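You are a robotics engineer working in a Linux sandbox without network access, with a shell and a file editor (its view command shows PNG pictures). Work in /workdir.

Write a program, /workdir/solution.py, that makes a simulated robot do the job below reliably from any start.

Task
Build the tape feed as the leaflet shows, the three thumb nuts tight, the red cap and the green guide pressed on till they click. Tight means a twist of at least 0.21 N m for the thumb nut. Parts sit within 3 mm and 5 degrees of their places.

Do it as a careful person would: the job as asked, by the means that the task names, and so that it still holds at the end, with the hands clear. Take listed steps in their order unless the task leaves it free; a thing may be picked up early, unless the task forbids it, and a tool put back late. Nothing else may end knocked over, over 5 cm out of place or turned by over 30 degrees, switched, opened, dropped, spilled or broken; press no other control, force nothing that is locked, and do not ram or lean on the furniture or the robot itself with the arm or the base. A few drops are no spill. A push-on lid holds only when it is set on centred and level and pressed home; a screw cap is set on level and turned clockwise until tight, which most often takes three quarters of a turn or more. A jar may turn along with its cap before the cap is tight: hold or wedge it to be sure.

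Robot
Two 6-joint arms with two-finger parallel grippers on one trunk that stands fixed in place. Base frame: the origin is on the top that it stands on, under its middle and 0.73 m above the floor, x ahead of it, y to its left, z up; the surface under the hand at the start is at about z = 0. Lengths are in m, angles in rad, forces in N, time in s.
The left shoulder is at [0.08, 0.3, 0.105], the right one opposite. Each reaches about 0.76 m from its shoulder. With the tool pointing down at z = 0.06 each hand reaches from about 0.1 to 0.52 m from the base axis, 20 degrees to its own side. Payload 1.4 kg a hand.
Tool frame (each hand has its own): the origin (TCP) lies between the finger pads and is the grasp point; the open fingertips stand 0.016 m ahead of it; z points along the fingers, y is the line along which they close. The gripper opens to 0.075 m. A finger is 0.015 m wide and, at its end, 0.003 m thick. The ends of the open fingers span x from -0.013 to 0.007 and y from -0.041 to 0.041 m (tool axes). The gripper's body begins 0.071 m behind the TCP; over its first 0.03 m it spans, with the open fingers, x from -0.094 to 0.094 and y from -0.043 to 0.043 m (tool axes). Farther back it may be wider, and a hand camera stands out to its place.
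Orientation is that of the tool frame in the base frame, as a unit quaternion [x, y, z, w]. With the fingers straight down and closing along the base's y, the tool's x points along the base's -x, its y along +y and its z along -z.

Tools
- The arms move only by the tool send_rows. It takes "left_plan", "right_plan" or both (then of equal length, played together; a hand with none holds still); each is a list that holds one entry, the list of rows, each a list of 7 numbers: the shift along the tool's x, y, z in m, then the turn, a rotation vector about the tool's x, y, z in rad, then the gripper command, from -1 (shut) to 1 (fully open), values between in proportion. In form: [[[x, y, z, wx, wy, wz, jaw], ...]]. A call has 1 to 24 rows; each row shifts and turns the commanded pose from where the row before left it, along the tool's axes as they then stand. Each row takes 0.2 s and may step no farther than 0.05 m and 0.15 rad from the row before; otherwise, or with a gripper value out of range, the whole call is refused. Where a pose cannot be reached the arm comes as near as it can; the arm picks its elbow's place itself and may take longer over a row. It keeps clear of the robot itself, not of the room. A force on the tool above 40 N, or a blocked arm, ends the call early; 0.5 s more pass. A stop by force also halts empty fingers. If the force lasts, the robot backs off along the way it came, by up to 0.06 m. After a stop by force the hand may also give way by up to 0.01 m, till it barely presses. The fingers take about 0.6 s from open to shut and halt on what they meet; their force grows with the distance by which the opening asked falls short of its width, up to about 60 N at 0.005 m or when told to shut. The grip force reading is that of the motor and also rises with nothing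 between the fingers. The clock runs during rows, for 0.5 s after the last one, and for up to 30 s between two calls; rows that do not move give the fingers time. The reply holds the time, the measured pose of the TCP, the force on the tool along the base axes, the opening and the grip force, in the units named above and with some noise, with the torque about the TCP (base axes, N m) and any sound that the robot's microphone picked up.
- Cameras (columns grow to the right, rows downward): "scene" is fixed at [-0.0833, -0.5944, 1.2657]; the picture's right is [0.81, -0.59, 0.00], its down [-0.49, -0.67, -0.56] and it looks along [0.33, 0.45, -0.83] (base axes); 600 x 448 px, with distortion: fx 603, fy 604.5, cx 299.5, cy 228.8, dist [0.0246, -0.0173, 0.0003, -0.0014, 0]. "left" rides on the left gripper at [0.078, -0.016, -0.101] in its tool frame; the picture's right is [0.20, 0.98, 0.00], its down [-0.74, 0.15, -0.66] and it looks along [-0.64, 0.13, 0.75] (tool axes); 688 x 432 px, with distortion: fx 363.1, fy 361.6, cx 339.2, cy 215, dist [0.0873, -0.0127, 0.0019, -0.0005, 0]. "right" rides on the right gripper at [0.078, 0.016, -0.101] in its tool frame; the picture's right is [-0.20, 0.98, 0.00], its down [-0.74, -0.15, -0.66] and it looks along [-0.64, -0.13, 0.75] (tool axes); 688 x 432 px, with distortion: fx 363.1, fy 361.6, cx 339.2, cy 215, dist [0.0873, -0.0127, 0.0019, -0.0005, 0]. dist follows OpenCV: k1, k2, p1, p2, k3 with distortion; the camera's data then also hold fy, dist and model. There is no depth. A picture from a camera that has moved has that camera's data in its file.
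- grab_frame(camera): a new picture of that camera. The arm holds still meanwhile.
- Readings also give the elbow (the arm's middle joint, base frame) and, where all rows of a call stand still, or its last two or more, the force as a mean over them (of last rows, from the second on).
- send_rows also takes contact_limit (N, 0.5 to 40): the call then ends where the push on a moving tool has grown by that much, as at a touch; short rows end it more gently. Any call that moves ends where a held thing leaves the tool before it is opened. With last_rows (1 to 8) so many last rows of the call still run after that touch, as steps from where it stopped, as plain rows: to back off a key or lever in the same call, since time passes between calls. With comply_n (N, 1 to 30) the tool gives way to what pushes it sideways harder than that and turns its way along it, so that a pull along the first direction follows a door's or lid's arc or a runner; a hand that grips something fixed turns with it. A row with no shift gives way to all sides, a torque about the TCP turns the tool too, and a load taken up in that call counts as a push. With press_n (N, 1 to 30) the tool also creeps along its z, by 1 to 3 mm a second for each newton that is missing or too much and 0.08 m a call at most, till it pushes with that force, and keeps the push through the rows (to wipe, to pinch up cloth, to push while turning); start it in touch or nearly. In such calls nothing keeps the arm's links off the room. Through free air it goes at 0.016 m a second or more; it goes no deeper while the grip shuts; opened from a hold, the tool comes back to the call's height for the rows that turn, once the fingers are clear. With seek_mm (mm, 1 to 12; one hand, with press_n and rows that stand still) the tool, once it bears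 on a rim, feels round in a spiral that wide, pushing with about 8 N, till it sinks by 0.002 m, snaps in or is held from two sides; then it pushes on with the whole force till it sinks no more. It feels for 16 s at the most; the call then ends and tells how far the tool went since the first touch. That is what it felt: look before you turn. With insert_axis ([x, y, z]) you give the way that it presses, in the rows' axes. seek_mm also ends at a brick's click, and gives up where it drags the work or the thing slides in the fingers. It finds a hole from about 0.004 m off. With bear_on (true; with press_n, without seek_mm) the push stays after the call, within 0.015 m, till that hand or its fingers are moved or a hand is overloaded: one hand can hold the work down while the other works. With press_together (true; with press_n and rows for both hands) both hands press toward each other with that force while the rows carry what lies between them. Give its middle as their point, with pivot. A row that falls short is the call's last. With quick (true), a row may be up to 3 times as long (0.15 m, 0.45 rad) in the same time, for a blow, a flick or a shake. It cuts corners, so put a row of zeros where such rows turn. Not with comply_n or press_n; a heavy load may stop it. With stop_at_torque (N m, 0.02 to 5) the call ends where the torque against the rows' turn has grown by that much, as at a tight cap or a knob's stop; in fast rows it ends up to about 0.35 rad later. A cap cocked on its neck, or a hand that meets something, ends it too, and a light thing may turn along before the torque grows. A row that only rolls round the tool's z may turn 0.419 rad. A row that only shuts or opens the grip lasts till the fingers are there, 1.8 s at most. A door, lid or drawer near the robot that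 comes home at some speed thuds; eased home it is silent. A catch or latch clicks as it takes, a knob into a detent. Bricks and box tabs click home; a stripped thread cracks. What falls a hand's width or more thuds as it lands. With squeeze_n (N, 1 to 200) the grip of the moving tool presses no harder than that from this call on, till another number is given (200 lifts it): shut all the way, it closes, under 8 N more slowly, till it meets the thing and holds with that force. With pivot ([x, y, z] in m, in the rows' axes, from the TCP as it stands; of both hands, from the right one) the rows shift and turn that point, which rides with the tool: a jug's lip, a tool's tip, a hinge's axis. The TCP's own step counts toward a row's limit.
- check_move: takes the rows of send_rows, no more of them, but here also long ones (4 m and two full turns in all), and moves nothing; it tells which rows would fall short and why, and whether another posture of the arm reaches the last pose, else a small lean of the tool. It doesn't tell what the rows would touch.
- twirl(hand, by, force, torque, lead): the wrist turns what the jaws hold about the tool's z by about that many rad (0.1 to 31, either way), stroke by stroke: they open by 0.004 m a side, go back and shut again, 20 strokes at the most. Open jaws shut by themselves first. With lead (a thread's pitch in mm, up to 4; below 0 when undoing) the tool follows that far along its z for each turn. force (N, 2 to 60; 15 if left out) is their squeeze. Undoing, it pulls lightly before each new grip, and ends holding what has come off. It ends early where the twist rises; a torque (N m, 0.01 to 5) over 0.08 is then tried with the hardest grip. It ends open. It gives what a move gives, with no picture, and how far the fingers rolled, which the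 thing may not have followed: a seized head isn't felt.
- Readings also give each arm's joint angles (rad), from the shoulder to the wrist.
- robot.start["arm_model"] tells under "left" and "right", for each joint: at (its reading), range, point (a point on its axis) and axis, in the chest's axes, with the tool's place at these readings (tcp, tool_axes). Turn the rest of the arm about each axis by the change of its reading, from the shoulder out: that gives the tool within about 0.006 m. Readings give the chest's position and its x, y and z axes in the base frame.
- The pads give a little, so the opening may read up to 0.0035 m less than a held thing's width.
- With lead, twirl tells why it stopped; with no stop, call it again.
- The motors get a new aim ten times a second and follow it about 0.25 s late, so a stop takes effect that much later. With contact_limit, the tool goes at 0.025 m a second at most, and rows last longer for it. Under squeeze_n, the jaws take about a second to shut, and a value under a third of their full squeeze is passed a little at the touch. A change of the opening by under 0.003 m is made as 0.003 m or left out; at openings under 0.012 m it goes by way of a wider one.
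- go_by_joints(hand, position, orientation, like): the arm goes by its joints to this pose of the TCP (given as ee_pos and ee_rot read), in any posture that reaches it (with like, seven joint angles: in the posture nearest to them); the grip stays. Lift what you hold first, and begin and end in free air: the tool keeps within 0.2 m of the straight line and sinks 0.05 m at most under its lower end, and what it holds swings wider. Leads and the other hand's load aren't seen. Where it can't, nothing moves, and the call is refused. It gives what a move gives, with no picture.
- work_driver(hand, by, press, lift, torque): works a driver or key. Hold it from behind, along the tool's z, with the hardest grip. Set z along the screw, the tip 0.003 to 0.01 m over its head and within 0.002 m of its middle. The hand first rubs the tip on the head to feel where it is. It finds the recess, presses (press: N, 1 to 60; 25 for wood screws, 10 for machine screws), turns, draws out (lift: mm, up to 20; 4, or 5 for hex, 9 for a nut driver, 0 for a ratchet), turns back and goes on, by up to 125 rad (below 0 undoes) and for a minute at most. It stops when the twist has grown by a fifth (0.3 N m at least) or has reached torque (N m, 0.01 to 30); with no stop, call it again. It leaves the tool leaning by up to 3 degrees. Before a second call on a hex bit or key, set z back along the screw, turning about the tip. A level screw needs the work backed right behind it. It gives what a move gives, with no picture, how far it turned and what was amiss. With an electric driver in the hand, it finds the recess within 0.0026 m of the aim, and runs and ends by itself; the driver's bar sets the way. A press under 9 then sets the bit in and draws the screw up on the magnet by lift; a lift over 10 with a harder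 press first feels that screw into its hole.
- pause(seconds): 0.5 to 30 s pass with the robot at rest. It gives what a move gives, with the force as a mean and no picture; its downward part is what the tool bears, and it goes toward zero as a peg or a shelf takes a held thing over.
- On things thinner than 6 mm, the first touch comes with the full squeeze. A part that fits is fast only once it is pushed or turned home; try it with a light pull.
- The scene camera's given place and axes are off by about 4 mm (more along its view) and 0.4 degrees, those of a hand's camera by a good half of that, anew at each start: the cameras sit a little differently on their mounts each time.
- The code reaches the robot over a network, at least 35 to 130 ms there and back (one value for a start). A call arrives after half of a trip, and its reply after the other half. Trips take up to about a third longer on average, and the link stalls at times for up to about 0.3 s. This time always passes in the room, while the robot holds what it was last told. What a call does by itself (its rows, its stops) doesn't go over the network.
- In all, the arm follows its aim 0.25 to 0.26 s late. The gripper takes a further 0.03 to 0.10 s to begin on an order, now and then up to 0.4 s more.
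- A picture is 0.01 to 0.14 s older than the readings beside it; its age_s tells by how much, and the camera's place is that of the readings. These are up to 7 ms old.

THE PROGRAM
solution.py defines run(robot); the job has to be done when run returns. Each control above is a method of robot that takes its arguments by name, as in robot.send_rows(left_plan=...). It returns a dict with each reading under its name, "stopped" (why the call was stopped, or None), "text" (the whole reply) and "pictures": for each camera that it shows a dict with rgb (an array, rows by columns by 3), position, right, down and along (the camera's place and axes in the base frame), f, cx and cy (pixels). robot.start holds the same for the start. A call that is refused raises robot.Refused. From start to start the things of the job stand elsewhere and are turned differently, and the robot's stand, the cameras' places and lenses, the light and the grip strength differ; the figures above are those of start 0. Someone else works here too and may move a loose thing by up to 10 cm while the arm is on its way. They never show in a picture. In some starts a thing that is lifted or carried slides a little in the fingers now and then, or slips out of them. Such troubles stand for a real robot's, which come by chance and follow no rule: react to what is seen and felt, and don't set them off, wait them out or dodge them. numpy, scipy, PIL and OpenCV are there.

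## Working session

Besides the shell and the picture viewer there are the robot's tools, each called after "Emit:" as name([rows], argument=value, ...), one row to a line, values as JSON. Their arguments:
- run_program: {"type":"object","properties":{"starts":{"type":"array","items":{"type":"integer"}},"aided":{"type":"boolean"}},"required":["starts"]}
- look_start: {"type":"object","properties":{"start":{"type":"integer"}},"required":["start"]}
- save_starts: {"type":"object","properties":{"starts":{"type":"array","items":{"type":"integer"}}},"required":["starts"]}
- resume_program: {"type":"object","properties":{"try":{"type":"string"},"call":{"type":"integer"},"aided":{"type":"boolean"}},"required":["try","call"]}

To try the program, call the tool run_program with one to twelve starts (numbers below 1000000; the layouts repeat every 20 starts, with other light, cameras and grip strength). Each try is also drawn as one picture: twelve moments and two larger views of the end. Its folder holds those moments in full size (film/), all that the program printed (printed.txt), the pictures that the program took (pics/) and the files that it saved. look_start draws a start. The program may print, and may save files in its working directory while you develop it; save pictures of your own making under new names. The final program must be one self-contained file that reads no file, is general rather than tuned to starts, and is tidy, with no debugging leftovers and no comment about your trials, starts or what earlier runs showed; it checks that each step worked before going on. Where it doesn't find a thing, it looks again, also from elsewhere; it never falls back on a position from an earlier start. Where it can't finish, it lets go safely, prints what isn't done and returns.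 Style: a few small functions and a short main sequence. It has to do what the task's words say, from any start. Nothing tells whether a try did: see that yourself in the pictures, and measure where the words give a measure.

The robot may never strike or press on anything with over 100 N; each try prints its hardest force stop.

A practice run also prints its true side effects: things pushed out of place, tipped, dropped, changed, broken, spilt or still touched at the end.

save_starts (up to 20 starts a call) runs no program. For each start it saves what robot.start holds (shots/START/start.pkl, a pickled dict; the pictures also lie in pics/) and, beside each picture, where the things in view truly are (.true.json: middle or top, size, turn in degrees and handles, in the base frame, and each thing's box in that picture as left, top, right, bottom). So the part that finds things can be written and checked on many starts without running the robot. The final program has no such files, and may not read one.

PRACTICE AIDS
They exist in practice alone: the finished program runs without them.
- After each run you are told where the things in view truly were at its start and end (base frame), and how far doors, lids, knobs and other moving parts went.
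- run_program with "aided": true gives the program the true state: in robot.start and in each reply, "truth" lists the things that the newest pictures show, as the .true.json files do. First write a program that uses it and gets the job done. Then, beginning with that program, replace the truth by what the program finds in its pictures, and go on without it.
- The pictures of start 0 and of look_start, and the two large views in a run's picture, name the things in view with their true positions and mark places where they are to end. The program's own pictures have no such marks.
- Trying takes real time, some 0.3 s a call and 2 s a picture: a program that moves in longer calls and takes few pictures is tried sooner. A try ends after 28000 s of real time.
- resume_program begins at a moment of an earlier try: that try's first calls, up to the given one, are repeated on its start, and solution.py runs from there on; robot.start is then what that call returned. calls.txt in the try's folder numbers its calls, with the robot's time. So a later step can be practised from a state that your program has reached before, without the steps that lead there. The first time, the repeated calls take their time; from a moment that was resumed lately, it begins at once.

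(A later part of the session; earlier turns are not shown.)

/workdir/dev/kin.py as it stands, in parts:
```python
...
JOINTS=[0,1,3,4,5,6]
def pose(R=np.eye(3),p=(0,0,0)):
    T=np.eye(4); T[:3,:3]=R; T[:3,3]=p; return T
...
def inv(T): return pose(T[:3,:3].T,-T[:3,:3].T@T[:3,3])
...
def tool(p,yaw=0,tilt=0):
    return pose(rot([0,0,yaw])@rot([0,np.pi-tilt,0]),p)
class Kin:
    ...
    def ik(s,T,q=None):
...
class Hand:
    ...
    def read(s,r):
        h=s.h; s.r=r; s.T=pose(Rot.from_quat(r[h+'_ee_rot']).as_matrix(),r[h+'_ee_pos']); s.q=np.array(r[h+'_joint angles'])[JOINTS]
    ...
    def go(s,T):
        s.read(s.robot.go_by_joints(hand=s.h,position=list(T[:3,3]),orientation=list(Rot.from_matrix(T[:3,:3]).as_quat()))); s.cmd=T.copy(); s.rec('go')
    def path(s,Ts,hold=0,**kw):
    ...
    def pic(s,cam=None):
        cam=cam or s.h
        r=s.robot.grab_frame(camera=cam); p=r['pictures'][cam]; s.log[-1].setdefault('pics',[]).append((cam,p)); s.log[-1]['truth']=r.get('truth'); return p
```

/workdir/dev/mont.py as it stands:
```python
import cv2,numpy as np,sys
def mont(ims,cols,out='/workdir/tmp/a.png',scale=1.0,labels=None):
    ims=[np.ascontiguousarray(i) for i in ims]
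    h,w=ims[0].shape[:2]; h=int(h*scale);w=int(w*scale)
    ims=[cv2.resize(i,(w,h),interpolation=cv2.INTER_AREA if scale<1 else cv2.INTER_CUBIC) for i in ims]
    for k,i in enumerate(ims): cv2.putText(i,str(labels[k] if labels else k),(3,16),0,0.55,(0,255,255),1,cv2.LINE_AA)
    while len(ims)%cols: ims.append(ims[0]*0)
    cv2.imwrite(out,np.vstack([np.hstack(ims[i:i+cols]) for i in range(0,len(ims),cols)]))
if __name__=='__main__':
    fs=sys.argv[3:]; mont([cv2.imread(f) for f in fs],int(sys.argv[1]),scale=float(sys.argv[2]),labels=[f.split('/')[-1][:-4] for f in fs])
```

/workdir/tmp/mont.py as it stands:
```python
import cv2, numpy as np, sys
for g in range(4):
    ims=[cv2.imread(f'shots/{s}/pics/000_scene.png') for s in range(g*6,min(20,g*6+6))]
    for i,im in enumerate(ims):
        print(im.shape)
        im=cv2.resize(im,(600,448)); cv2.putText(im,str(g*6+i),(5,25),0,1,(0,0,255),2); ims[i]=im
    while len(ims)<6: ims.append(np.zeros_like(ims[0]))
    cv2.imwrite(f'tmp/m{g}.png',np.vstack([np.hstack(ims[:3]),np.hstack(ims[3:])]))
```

View /workdir/tmp/a.png

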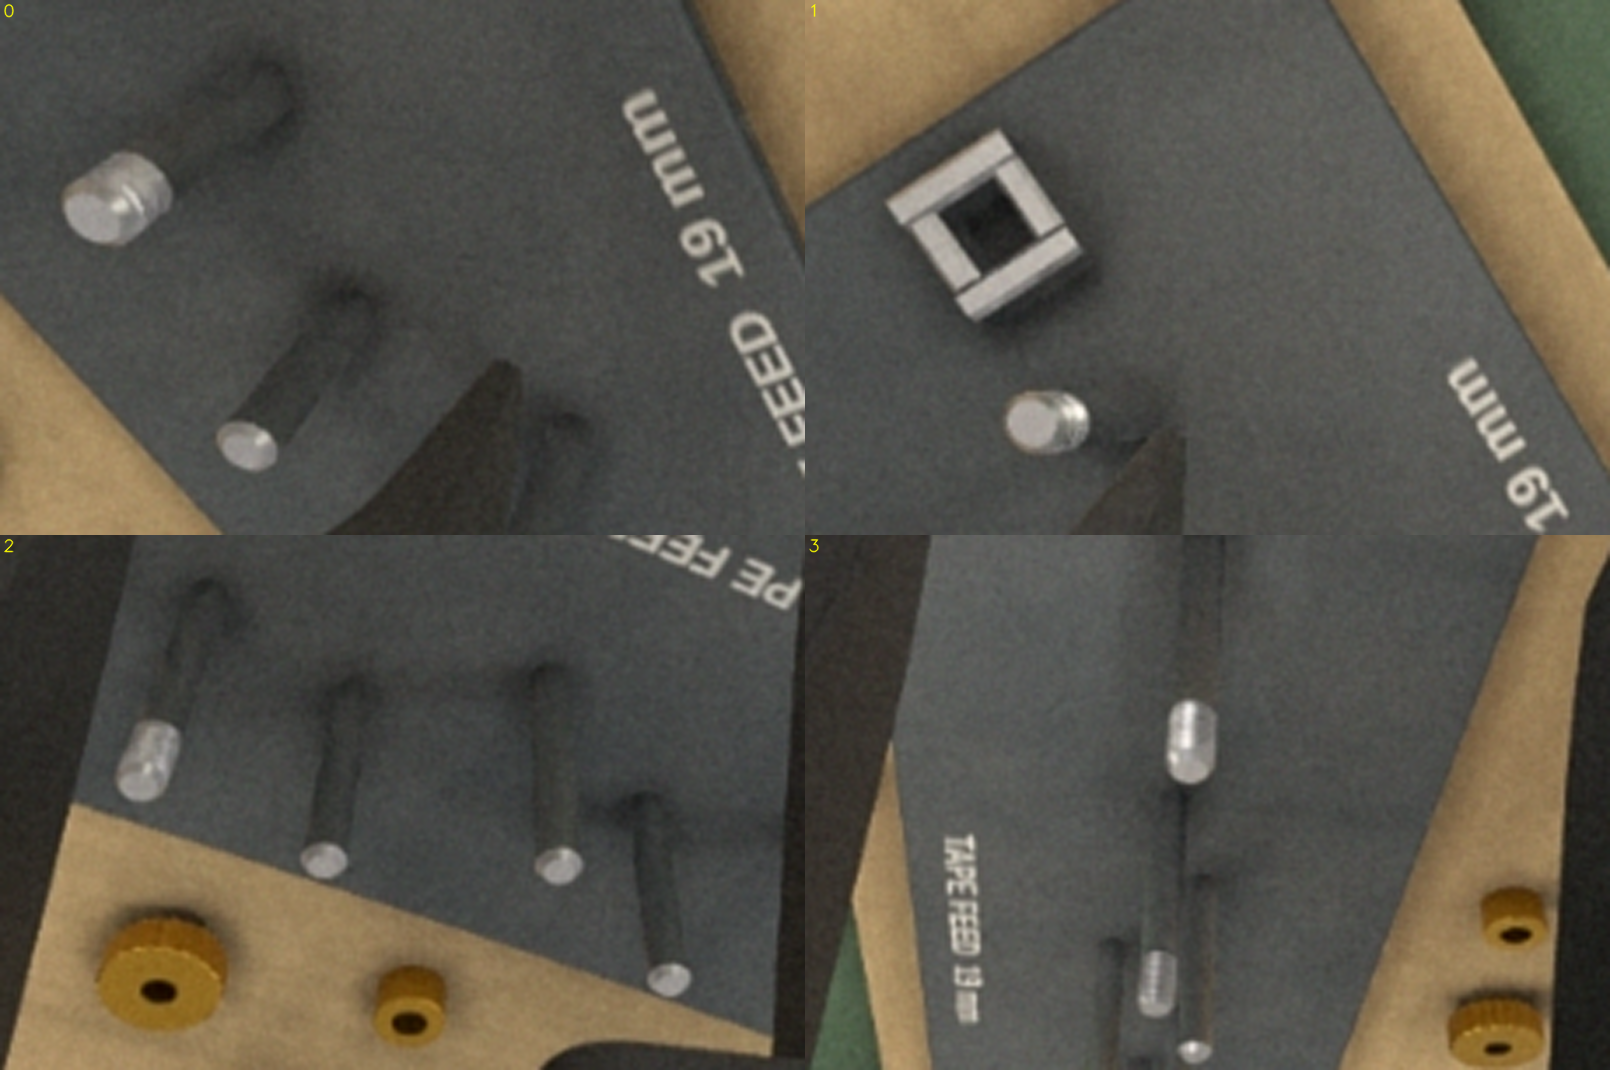

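```bash
cd /workdir
python3 dev/mont.py 5 0.5 $(for i in $(seq 0 19); do cp shots/$i/pics/000_right.png tmp/r$i.png; echo tmp/r$i.png; done)
```

```text
(no output)
```

View /workdir/tmp/a.png

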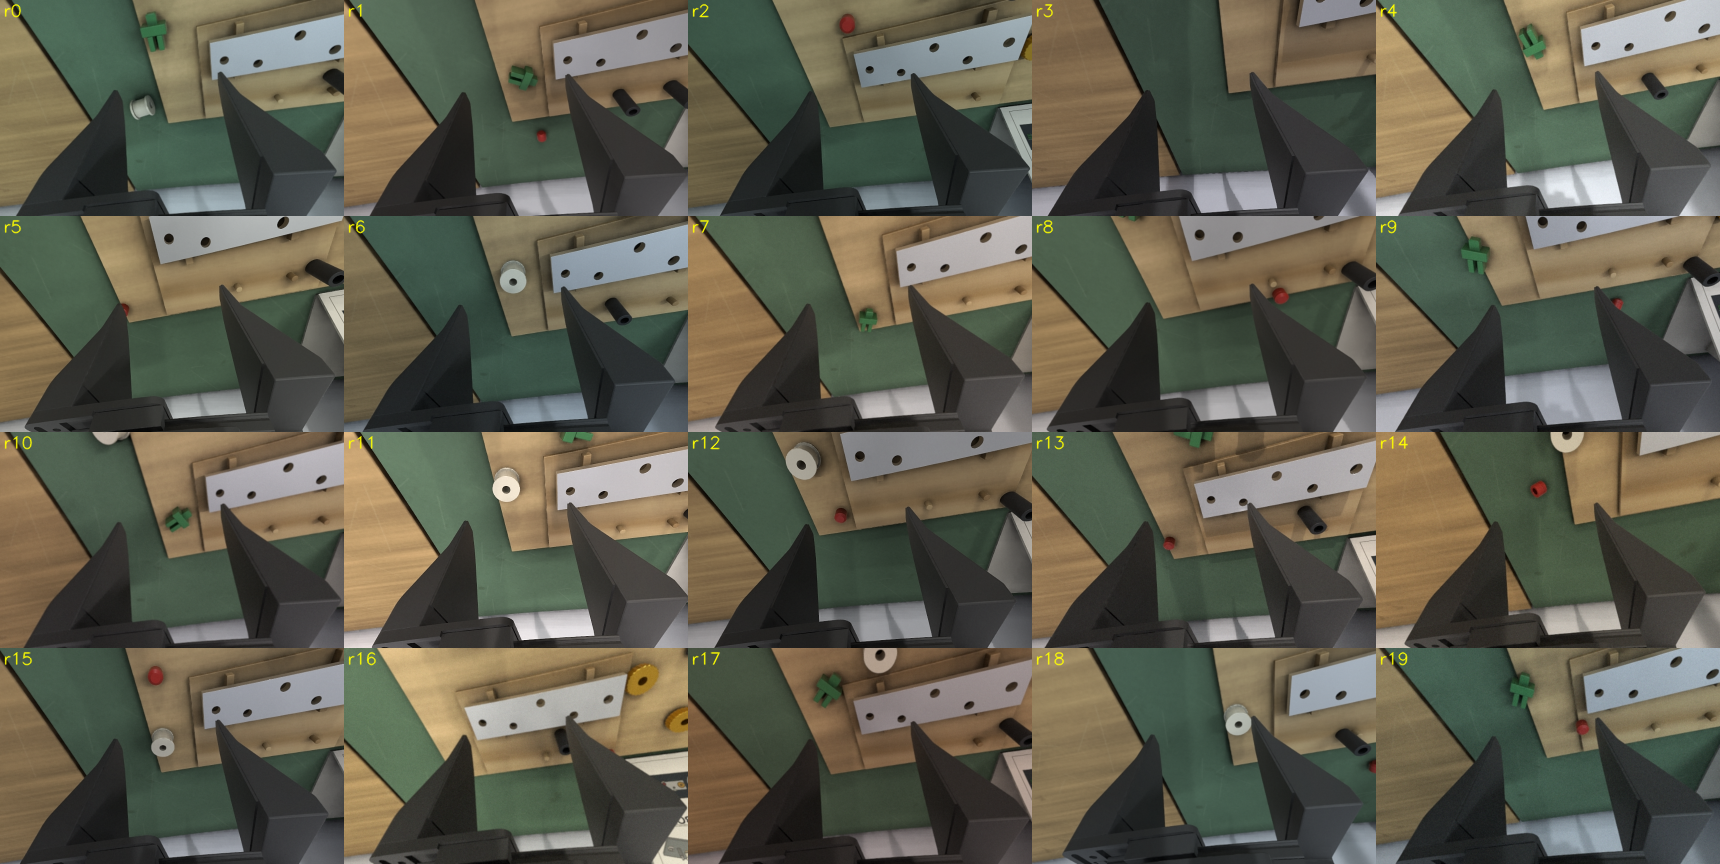

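```bash
cd /workdir; cat > dev/vis0.py <<'E'
import numpy as np, cv2, pickle, sys
from kin import *
def campose(p): return pose(Rot.from_matrix(np.array([p['right'],p['down'],p['along']]).T).as_matrix(),p['position'])
def Kof(p): return np.array([[p['f'],0,p['cx']],[0,p['fy'],p['cy']],[0,0,1.]])
def proj(p,C,X):
    Y=(np.asarray(X,float)-C[:3,3])@C[:3,:3]; z=np.maximum(Y[...,2],1e-3); x=Y[...,0]/z;y=Y[...,1]/z
    k1,k2,p1,p2,k3=p['dist']; r=np.minimum(x*x+y*y,2.5); s=1+r*(k1+r*(k2+r*k3))
    return np.stack([p['f']*(x*s+2*p1*x*y+p2*(r+2*x*x))+p['cx'],p['fy']*(y*s+p1*(r+2*y*y)+2*p2*x*y)+p['cy']],-1)
def ortho(p,C,z,x0,x1,y0,y1,res=0.001):
    X,Y=np.meshgrid(np.arange(x1,x0,-res),np.arange(y1,y0,-res),indexing='ij')
    uv=proj(p,C,np.stack([X,Y,0*X+z],-1)).astype(np.float32)
    return cv2.remap(p['rgb'],uv[...,0],uv[...,1],cv2.INTER_LINEAR)
def load(run):
    out=[]
    for h,lg in zip(('left','right'),pickle.load(open(run+'/log.pkl','rb'))):
        for e in lg:
            for cam,p in e.get('pics',[]):
                r=e['r']; out.append(dict(h=h,cam=cam,p=p,C=campose(p),r=r,q=np.array(r[h+'_joint angles'])[JOINTS],T=pose(Rot.from_quat(r[h+'_ee_rot']).as_matrix(),r[h+'_ee_pos']),cmd=e['cmd'],truth=e.get('truth')))
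    return out
E
cd dev; python3 - <<'E'
from vis0 import *
from mont import mont
V=load('../runs/004_start0')
ims=[]
for i in (0,3,4,7,9,12,14,16,19,27,28,30):
    v=V[i]; o=ortho(v['p'],v['C'],0.019,0.2,0.5,-0.15,0.4).copy()
    for x in range(0,300,50): o[x]=o[x]//2+100
    for y in range(0,550,50): o[:,y]=o[:,y]//2+100
    ims.append(o[...,::-1])
mont(ims,3)
E
```

```text
(no output)
```

View /workdir/tmp/a.png

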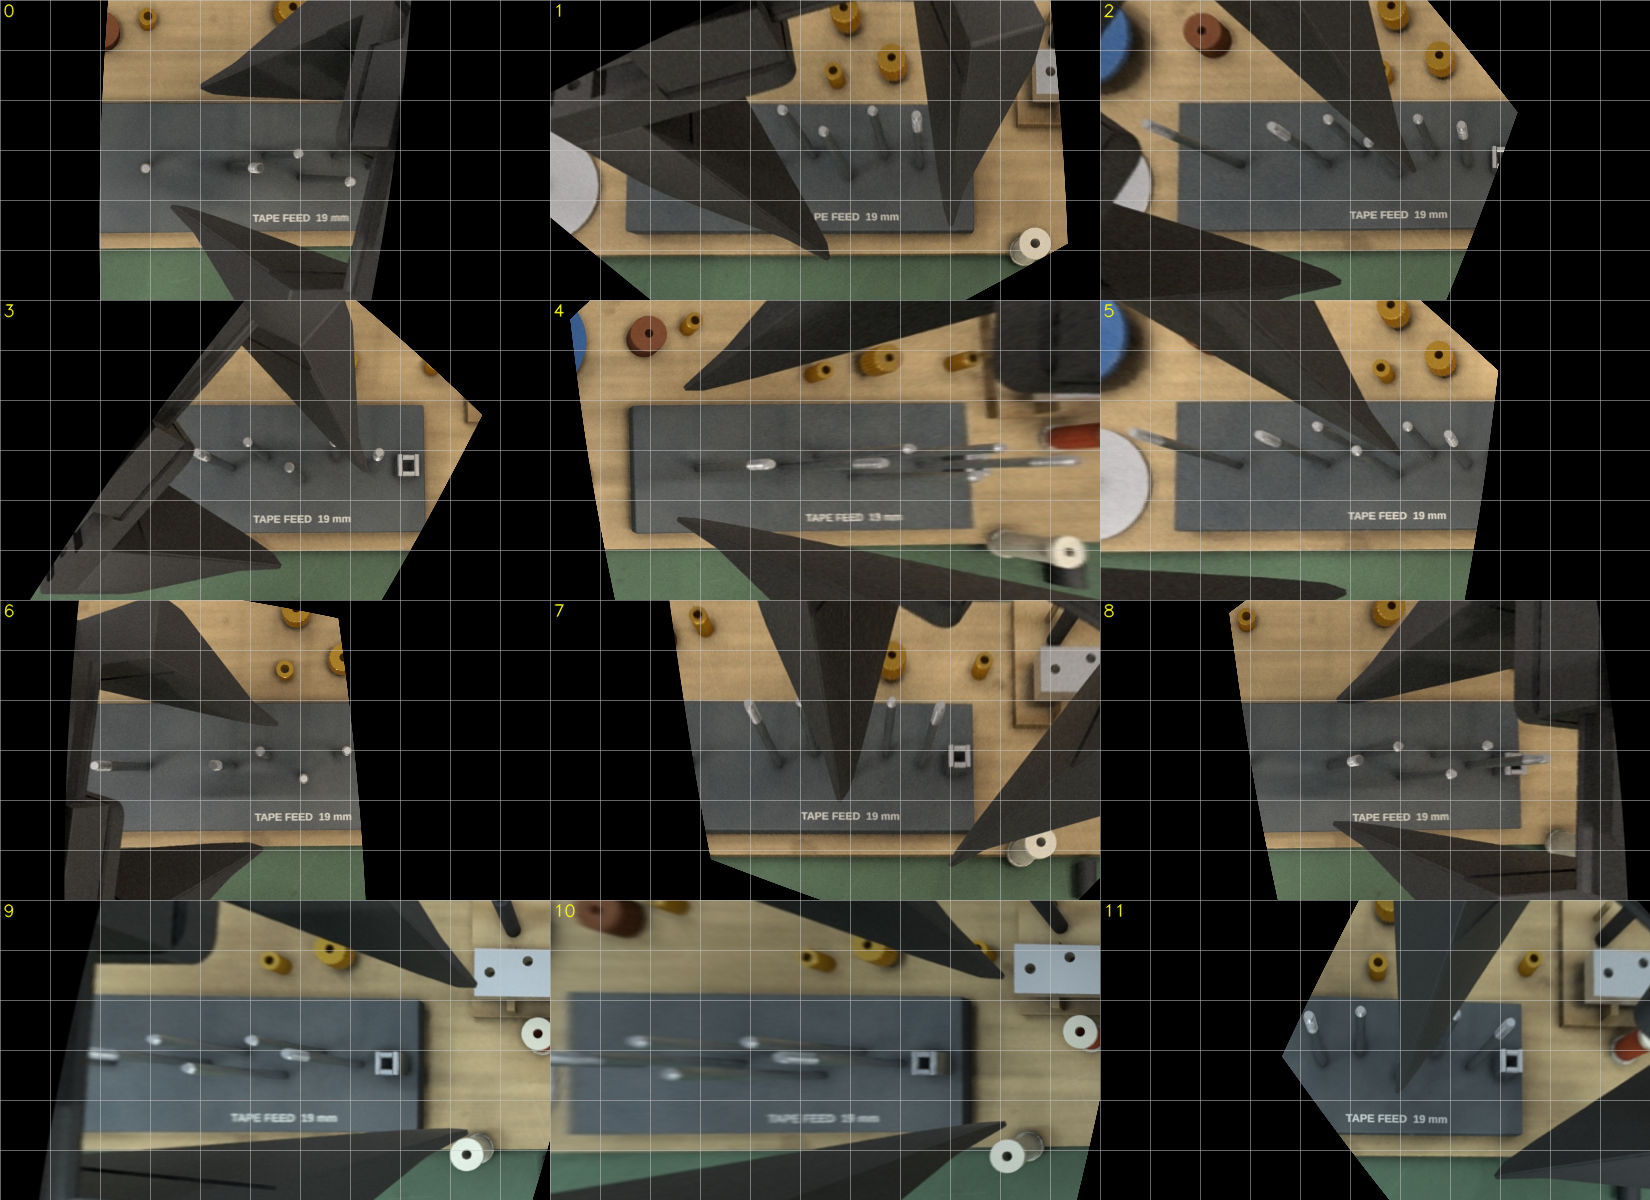

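```bash
cd /workdir/dev; python3 - <<'E'
from vis0 import *
from mont import mont
V=load('../runs/004_start0')
# gripper silhouettes: low variance pixels
out=[]
for h in ('left','right'):
    S=np.array([v['p']['rgb'] for v in V if v['h']==h]).astype(float)
    m=S.mean(0); out.append(np.clip(m*2,0,255).astype(np.uint8)[...,::-1])
    v=[v for v in V if v['h']==h][0]
    print(h,np.round(inv(v['T'])@v['C'],4))
mont(out,2,scale=1.3)
E
```

```text
left [[ 2.050e-01 -7.380e-01 -6.429e-01  7.780e-02]
 [ 9.788e-01  1.546e-01  1.346e-01 -1.670e-02]
 [ 1.000e-04 -6.569e-01  7.540e-01 -1.007e-01]
 [ 0.000e+00  0.000e+00  0.000e+00  1.000e+00]]
right [[-2.007e-01 -7.394e-01 -6.427e-01  7.930e-02]
 [ 9.797e-01 -1.516e-01 -1.315e-01  1.640e-02]
 [-2.000e-04 -6.560e-01  7.548e-01 -1.004e-01]
 [ 0.000e+00  0.000e+00  0.000e+00  1.000e+00]]
```

View /workdir/tmp/a.png

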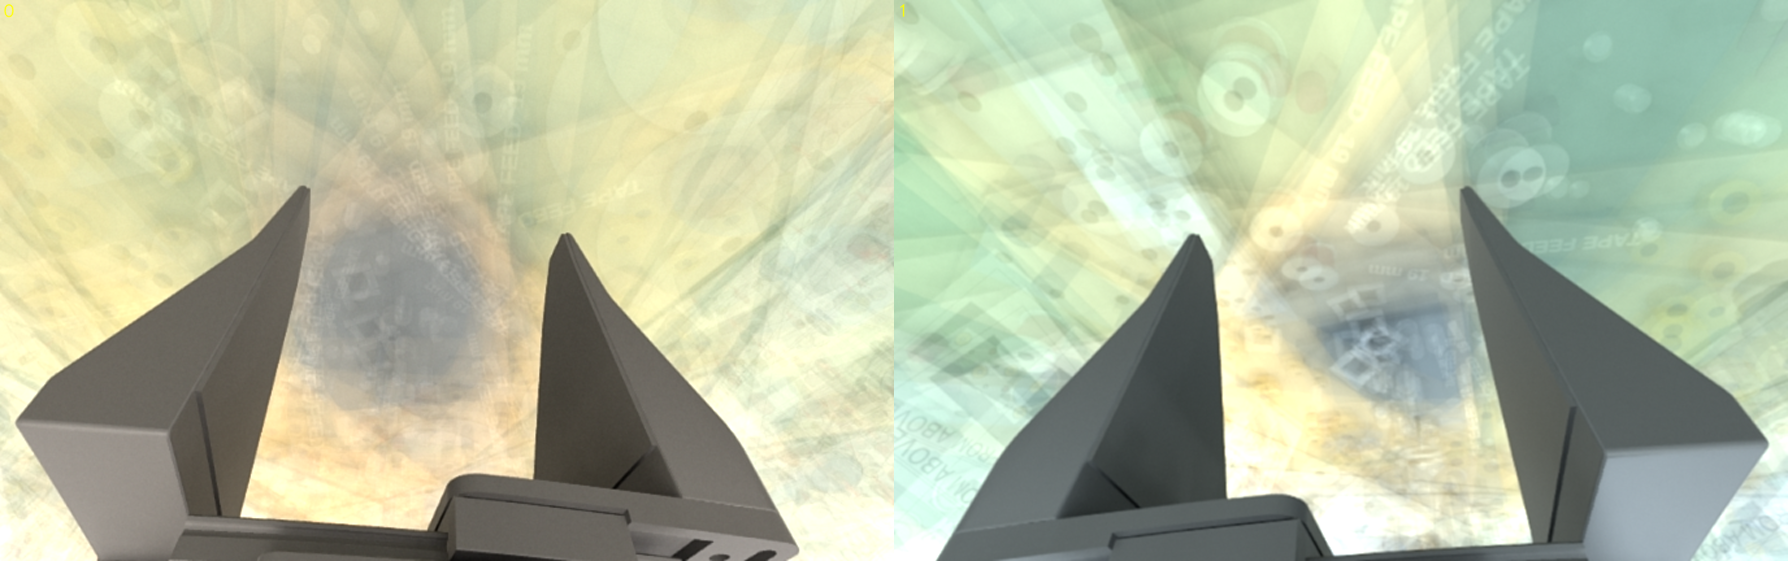

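```bash
cd /workdir; cat > dev/e2.py <<'E'
def run(robot):
    D=np.radians
    L=Hand(robot,'left');R=Hand(robot,'right')
    # fingers at several openings
    for H,sg in((L,1),(R,-1)):
        H.go(tool((0.36,0.42*sg,0.12),0.3*sg))
        for w in (0.06,0.044,0.03,0.016,0.0):
            H.jaw=w/0.0375-1; H.path([H.cmd],4); H.pic(); print(w,H.r[H.h+'_width'])
        H.jaw=1; H.path([H.cmd],3)
    # left gripper seen by right camera
    R.go(tool((0.27,-0.17,0.17),D(70),D(42)))
    R.path([R.cmd],1)
    for yaw,w in ((-110,0.075),(-65,0.075),(-20,0.075),(25,0.075),(70,0.075),(-110,0.02),(-20,0.02),(70,0.02)):
        L.go(tool((0.33,0.0,0.12),D(yaw))); L.jaw=w/0.0375-1; L.path([L.cmd],4); L.pic('right')
    L.jaw=1
    L.go(tool((0.3,0.3,0.15)))
    R.go(tool((0.3,-0.3,0.15)))
    # close looks at parts
    for H,tg,yaws in ((R,(0.38,-0.309,0.018),(-80,0,80)),(R,(0.325,-0.286,0.017),(0,)),(R,(0.42,-0.17,0.03),(-70,0,90)),(R,(0.363,-0.145,0.022),(-30,)),(R,(0.252,-0.081,0.022),(30,)),(R,(0.224,-0.153,0.007),(0,80)),(R,(0.481,-0.354,0.014),(0,-80)),
                      (L,(0.32,0.415,0.02),(0,80)),(L,(0.362,0.579,0.02),(40,)),(L,(0.465,0.415,0.02),(10,)),(L,(0.475,0.297,0.014),(0,)),(L,(0.44,0.09,0.016),(-30,)),(L,(0.335,-0.005,0.025),(-45,45))):
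        for yaw in yaws:
            T=tool(np.array(tg)+[0,0,0.045 if H is R and tg[1]<-0.25 else 0.08],D(yaw),0)
            if H.k.ik(T) is None: print('no',tg,yaw);continue
            H.path([pose(H.cmd[:3,:3],[*H.cmd[:2,3],0.13]),pose(T[:3,:3],[*T[:2,3],0.13]),T],1); H.pic()
        if H is R and tg[0]==0.481: H.path([pose(H.cmd[:3,:3],[*H.cmd[:2,3],0.13])])
    pickle.dump((L.log,R.log),open('log.pkl','wb'))
E
cat dev/kin.py dev/e2.py > solution.py
```

```text
(no output)
```

Emit:
run_program(starts=[0])

```text
start 0: the program crashed; ended at 29 s after 30 calls; force stops 0; side effects: none; picture: runs/005_start0/film.png
truly, at the start (base frame, m): brake ring middle [0.475, 0.297, 0.014], turned -73.0 degrees; reel platter middle [0.32, 0.415, 0.019], turned -90.0 degrees; small tape reel middle [0.362, 0.579, 0.019], turned -178.0 degrees; reel cover middle [0.465, 0.415, 0.024], turned -90.0 degrees; brass spacer middle [0.446, -0.04, 0.014], turned 127.0 degrees; guide roller middle [0.481, -0.354, 0.014], turned -169.0 degrees; brass spacer middle [0.488, 0.249, 0.014], turned -165.0 degrees; brass spacer middle [0.435, 0.115, 0.014], turned 95.0 degrees; guide roller middle [0.252, -0.081, 0.022], turned -139.0 degrees; pillar sleeve middle [0.224, -0.153, 0.007], turned -90.0 degrees; pillar sleeve middle [0.473, -0.116, 0.034], turned -153.0 degrees; roller bridge middle [0.42, -0.17, 0.029], turned -90.0 degrees; thumb nut middle [0.445, 0.055, 0.016], turned 163.0 degrees; thumb nut middle [0.496, 0.103, 0.016], turned 152.0 degrees; thumb nut middle [0.484, 0.515, 0.016], turned -12.0 degrees; oil cap middle [0.325, -0.286, 0.017], turned 46.0 degrees
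truly, at the end (base frame, m): brake ring middle [0.475, 0.297, 0.014], turned -73.0 degrees; reel platter middle [0.32, 0.415, 0.019], turned -90.0 degrees; small tape reel middle [0.362, 0.579, 0.019], turned -178.0 degrees; reel cover middle [0.465, 0.415, 0.024], turned -90.0 degrees; brass spacer middle [0.446, -0.04, 0.014], turned 127.0 degrees; guide roller middle [0.481, -0.354, 0.014], turned -169.0 degrees; brass spacer middle [0.488, 0.249, 0.014], turned -165.0 degrees; rubber roller middle [0.363, -0.145, 0.022], turned 94.0 degrees; brass spacer middle [0.435, 0.115, 0.014], turned 95.0 degrees; guide roller middle [0.252, -0.081, 0.022], turned -139.0 degrees; pillar sleeve middle [0.473, -0.116, 0.034], turned -153.0 degrees; roller bridge middle [0.42, -0.17, 0.029], turned -90.0 degrees; thumb nut middle [0.445, 0.055, 0.016], turned 163.0 degrees; thumb nut middle [0.496, 0.103, 0.016], turned 152.0 degrees; thumb nut middle [0.484, 0.515, 0.016], turned -12.0 degrees; oil cap middle [0.325, -0.286, 0.017], turned 46.0 degrees
0.06 0.0601
0.044 0.0439
0.03 0.0299
0.016 0.0158
0.0 0.0
0.06 0.0601
0.044 0.0439
0.03 0.0299
0.016 0.0158
0.0 0.0
Traceback (most recent call last):
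  File "solution.py", line 71, in run
    L.go(tool((0.33,0.0,0.12),D(yaw))); L.jaw=w/0.0375-1; L.path([L.cmd],4); L.pic('right')
    ~~~~^^^^^^^^^^^^^^^^^^^^^^^^^^^^^^
  File "solution.py", line 45, in go
    s.read(s.robot.go_by_joints(hand=s.h,position=list(T[:3,3]),orientation=list(Rot.from_matrix(T[:3,:3]).as_quat()))); s.cmd=T.copy(); s.rec('go')
           ~~~~~~~~~~~~~~~~~~~~^^^^^^^^^^^^^^^^^^^^^^^^^^^^^^^^^^^^^^^^^^^^^^^^^^^^^^^^^^^^^^^^^^^^^^^^^^^^^^^^^^^^^^^
Refused: it found no way there; nothing moved
```

```bash
cd /workdir; python3 - <<'E'
s=open('dev/e2.py').read()
s=s.replace("R.go(tool((0.27,-0.17,0.17),D(70),D(42)))","R.go(tool((0.28,-0.19,0.13),D(80),D(45)))")
s=s.replace("L.go(tool((0.33,0.0,0.12),D(yaw))); L.jaw=w/0.0375-1; L.path([L.cmd],4); L.pic('right')","L.jaw=w/0.0375-1; L.path([tool((0.31,0.04,0.13),D(yaw))],4); L.pic('right')")
s=s.replace("((-110,0.075),(-65,0.075),(-20,0.075),(25,0.075),(70,0.075),(-110,0.02),(-20,0.02),(70,0.02))","((-100,0.075),(-50,0.075),(-5,0.075),(40,0.075),(70,0.075),(70,0.02),(-5,0.02),(-100,0.02))")
open('dev/e2.py','w').write(s)
E
cat dev/kin.py dev/e2.py > solution.py
```

```text
(no output)
```

Emit:
run_program(starts=[0])

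```text
start 0: the program ran to its end; ended at 106 s after 81 calls; force stops 0; side effects: none; picture: runs/006_start0/film.png
truly, at the start (base frame, m): brake ring middle [0.475, 0.297, 0.014], turned -73.0 degrees; reel platter middle [0.32, 0.415, 0.019], turned -90.0 degrees; small tape reel middle [0.362, 0.579, 0.019], turned -178.0 degrees; reel cover middle [0.465, 0.415, 0.024], turned -90.0 degrees; brass spacer middle [0.446, -0.04, 0.014], turned 127.0 degrees; guide roller middle [0.481, -0.354, 0.014], turned -169.0 degrees; brass spacer middle [0.488, 0.249, 0.014], turned -165.0 degrees; brass spacer middle [0.435, 0.115, 0.014], turned 95.0 degrees; guide roller middle [0.252, -0.081, 0.022], turned -139.0 degrees; pillar sleeve middle [0.224, -0.153, 0.007], turned -90.0 degrees; pillar sleeve middle [0.473, -0.116, 0.034], turned -153.0 degrees; roller bridge middle [0.42, -0.17, 0.029], turned -90.0 degrees; thumb nut middle [0.445, 0.055, 0.016], turned 163.0 degrees; thumb nut middle [0.496, 0.103, 0.016], turned 152.0 degrees; thumb nut middle [0.484, 0.515, 0.016], turned -12.0 degrees; oil cap middle [0.325, -0.286, 0.017], turned 46.0 degrees
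truly, at the end (base frame, m): brake ring middle [0.475, 0.297, 0.014], turned -73.0 degrees; reel platter middle [0.32, 0.415, 0.019], turned -90.0 degrees; small tape reel middle [0.362, 0.579, 0.019], turned -178.0 degrees; reel cover middle [0.465, 0.415, 0.024], turned -90.0 degrees; brass spacer middle [0.446, -0.04, 0.014], turned 127.0 degrees; guide roller middle [0.481, -0.354, 0.014], turned -169.0 degrees; brass spacer middle [0.488, 0.249, 0.014], turned -165.0 degrees; brass spacer middle [0.435, 0.115, 0.014], turned 95.0 degrees; guide roller middle [0.252, -0.081, 0.022], turned -139.0 degrees; pillar sleeve middle [0.224, -0.153, 0.007], turned -90.0 degrees; pillar sleeve middle [0.473, -0.116, 0.034], turned -153.0 degrees; roller bridge middle [0.42, -0.17, 0.029], turned -90.0 degrees; thumb nut middle [0.445, 0.055, 0.016], turned 163.0 degrees; thumb nut middle [0.496, 0.103, 0.016], turned 152.0 degrees; thumb nut middle [0.484, 0.515, 0.016], turned -12.0 degrees; oil cap middle [0.325, -0.286, 0.017], turned 46.0 degrees
0.06 0.0601
0.044 0.0439
0.03 0.0299
0.016 0.0158
0.0 0.0
0.06 0.0601
0.044 0.0439
0.03 0.0299
0.016 0.0158
0.0 0.0
no (0.465, 0.415, 0.02) 10
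no (0.44, 0.09, 0.016) -30
no (0.335, -0.005, 0.025) -45
```

```bash
cd /workdir/dev; python3 - <<'E'
from vis0 import *
from mont import mont
V=load('../runs/006_start0')
for i,v in enumerate(V): print(i,v['h'],v['cam'],np.round(v['T'][:3,3],3),end=' | ')
idx=[i for i,v in enumerate(V) if v['h']!=v['cam']]
ims=[(255*(V[i]['p']['rgb']/255.)**0.6).astype(np.uint8)[::-1,::-1,::-1] for i in idx]+[(255*(V[i]['p']['rgb']/255.)**0.6).astype(np.uint8)[...,::-1] for i in (1,2,3,4)]
mont(ims,3,scale=0.8)
E
```

```text
0 left left [0.36  0.421 0.118] | 1 left left [0.36  0.421 0.118] | 2 left left [0.36  0.421 0.118] | 3 left left [0.36  0.42  0.118] | 4 left left [0.36  0.42  0.118] | 5 left right [0.311 0.041 0.131] | 6 left right [0.309 0.04  0.131] | 7 left right [0.31  0.038 0.126] | 8 left right [0.31  0.039 0.126] | 9 left right [0.311 0.04  0.127] | 10 left right [0.311 0.04  0.127] | 11 left right [0.311 0.04  0.131] | 12 left right [0.31  0.04  0.125] | 13 left left [0.322 0.416 0.103] | 14 left left [0.32  0.415 0.101] | 15 left left [0.353 0.54  0.132] | 16 left left [0.352 0.54  0.132] | 17 left left [0.351 0.54  0.134] | 18 right right [ 0.362 -0.421  0.118] | 19 right right [ 0.361 -0.421  0.118] | 20 right right [ 0.359 -0.42   0.118] | 21 right right [ 0.359 -0.42   0.118] | 22 right right [ 0.359 -0.42   0.118] | 23 right right [ 0.38  -0.309  0.067] | 24 right right [ 0.381 -0.309  0.068] | 25 right right [ 0.381 -0.31   0.067] | 26 right right [ 0.325 -0.286  0.066] | 27 right right [ 0.418 -0.17   0.112] | 28 right right [ 0.419 -0.171  0.112] | 29 right right [ 0.42  -0.171  0.106] | 30 right right [ 0.361 -0.143  0.099] | 31 right right [ 0.251 -0.082  0.102] | 32 right right [ 0.225 -0.152  0.091] | 33 right right [ 0.224 -0.153  0.089] | 34 right right [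 0.441 -0.323  0.131] | 35 right right [ 0.44  -0.323  0.132] | 
```

View /workdir/tmp/a.png

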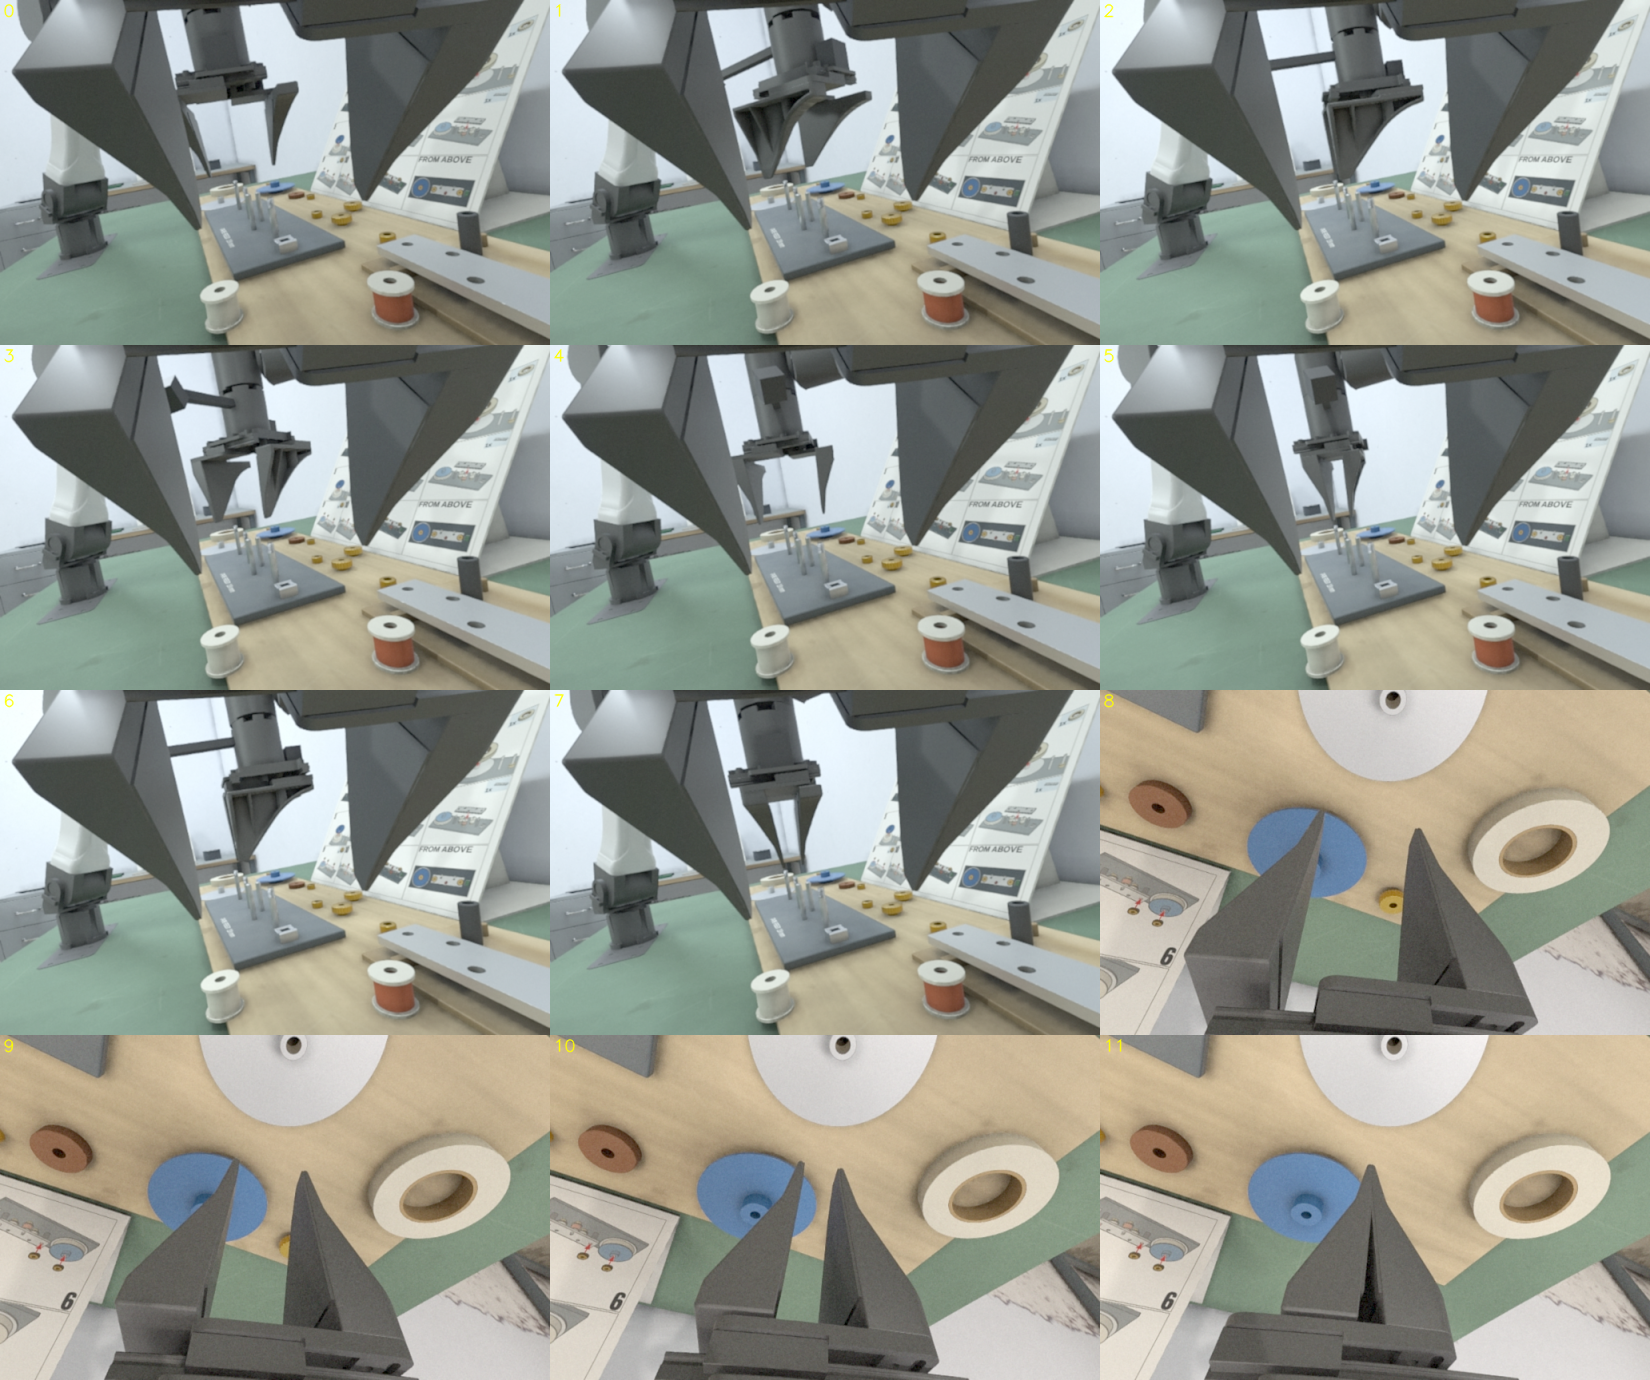

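```bash
cd /workdir/dev; python3 - <<'E'
from vis0 import *
from mont import mont
V=load('../runs/006_start0')
def crop(i,X,s):
    v=V[i];u=proj(v['p'],v['C'],X); im=cv2.getRectSubPix(v['p']['rgb'],(s,s),tuple(u)); return cv2.resize((255*(im/255.)**0.8).astype(np.uint8)[::-1,::-1,::-1],(400,400),interpolation=cv2.INTER_CUBIC)
g=(0.38,-0.309,0.018)
ims=[crop(23,g,130),crop(24,g,130),crop(25,g,130),crop(26,(0.325,-0.286,0.017),80),crop(30,(0.363,-0.145,0.022),100),crop(33,(0.224,-0.153,0.007),100),crop(35,(0.481,-0.354,0.014),90),crop(13,(0.32,0.415,0.02),250),crop(14,(0.465,0.415,0.02),220),crop(15,(0.362,0.579,0.02),220),crop(28,(0.42,-0.17,0.03),420),crop(29,(0.42,-0.17,0.03),420)]
mont(ims,4)
E
```

```text
(no output)
```

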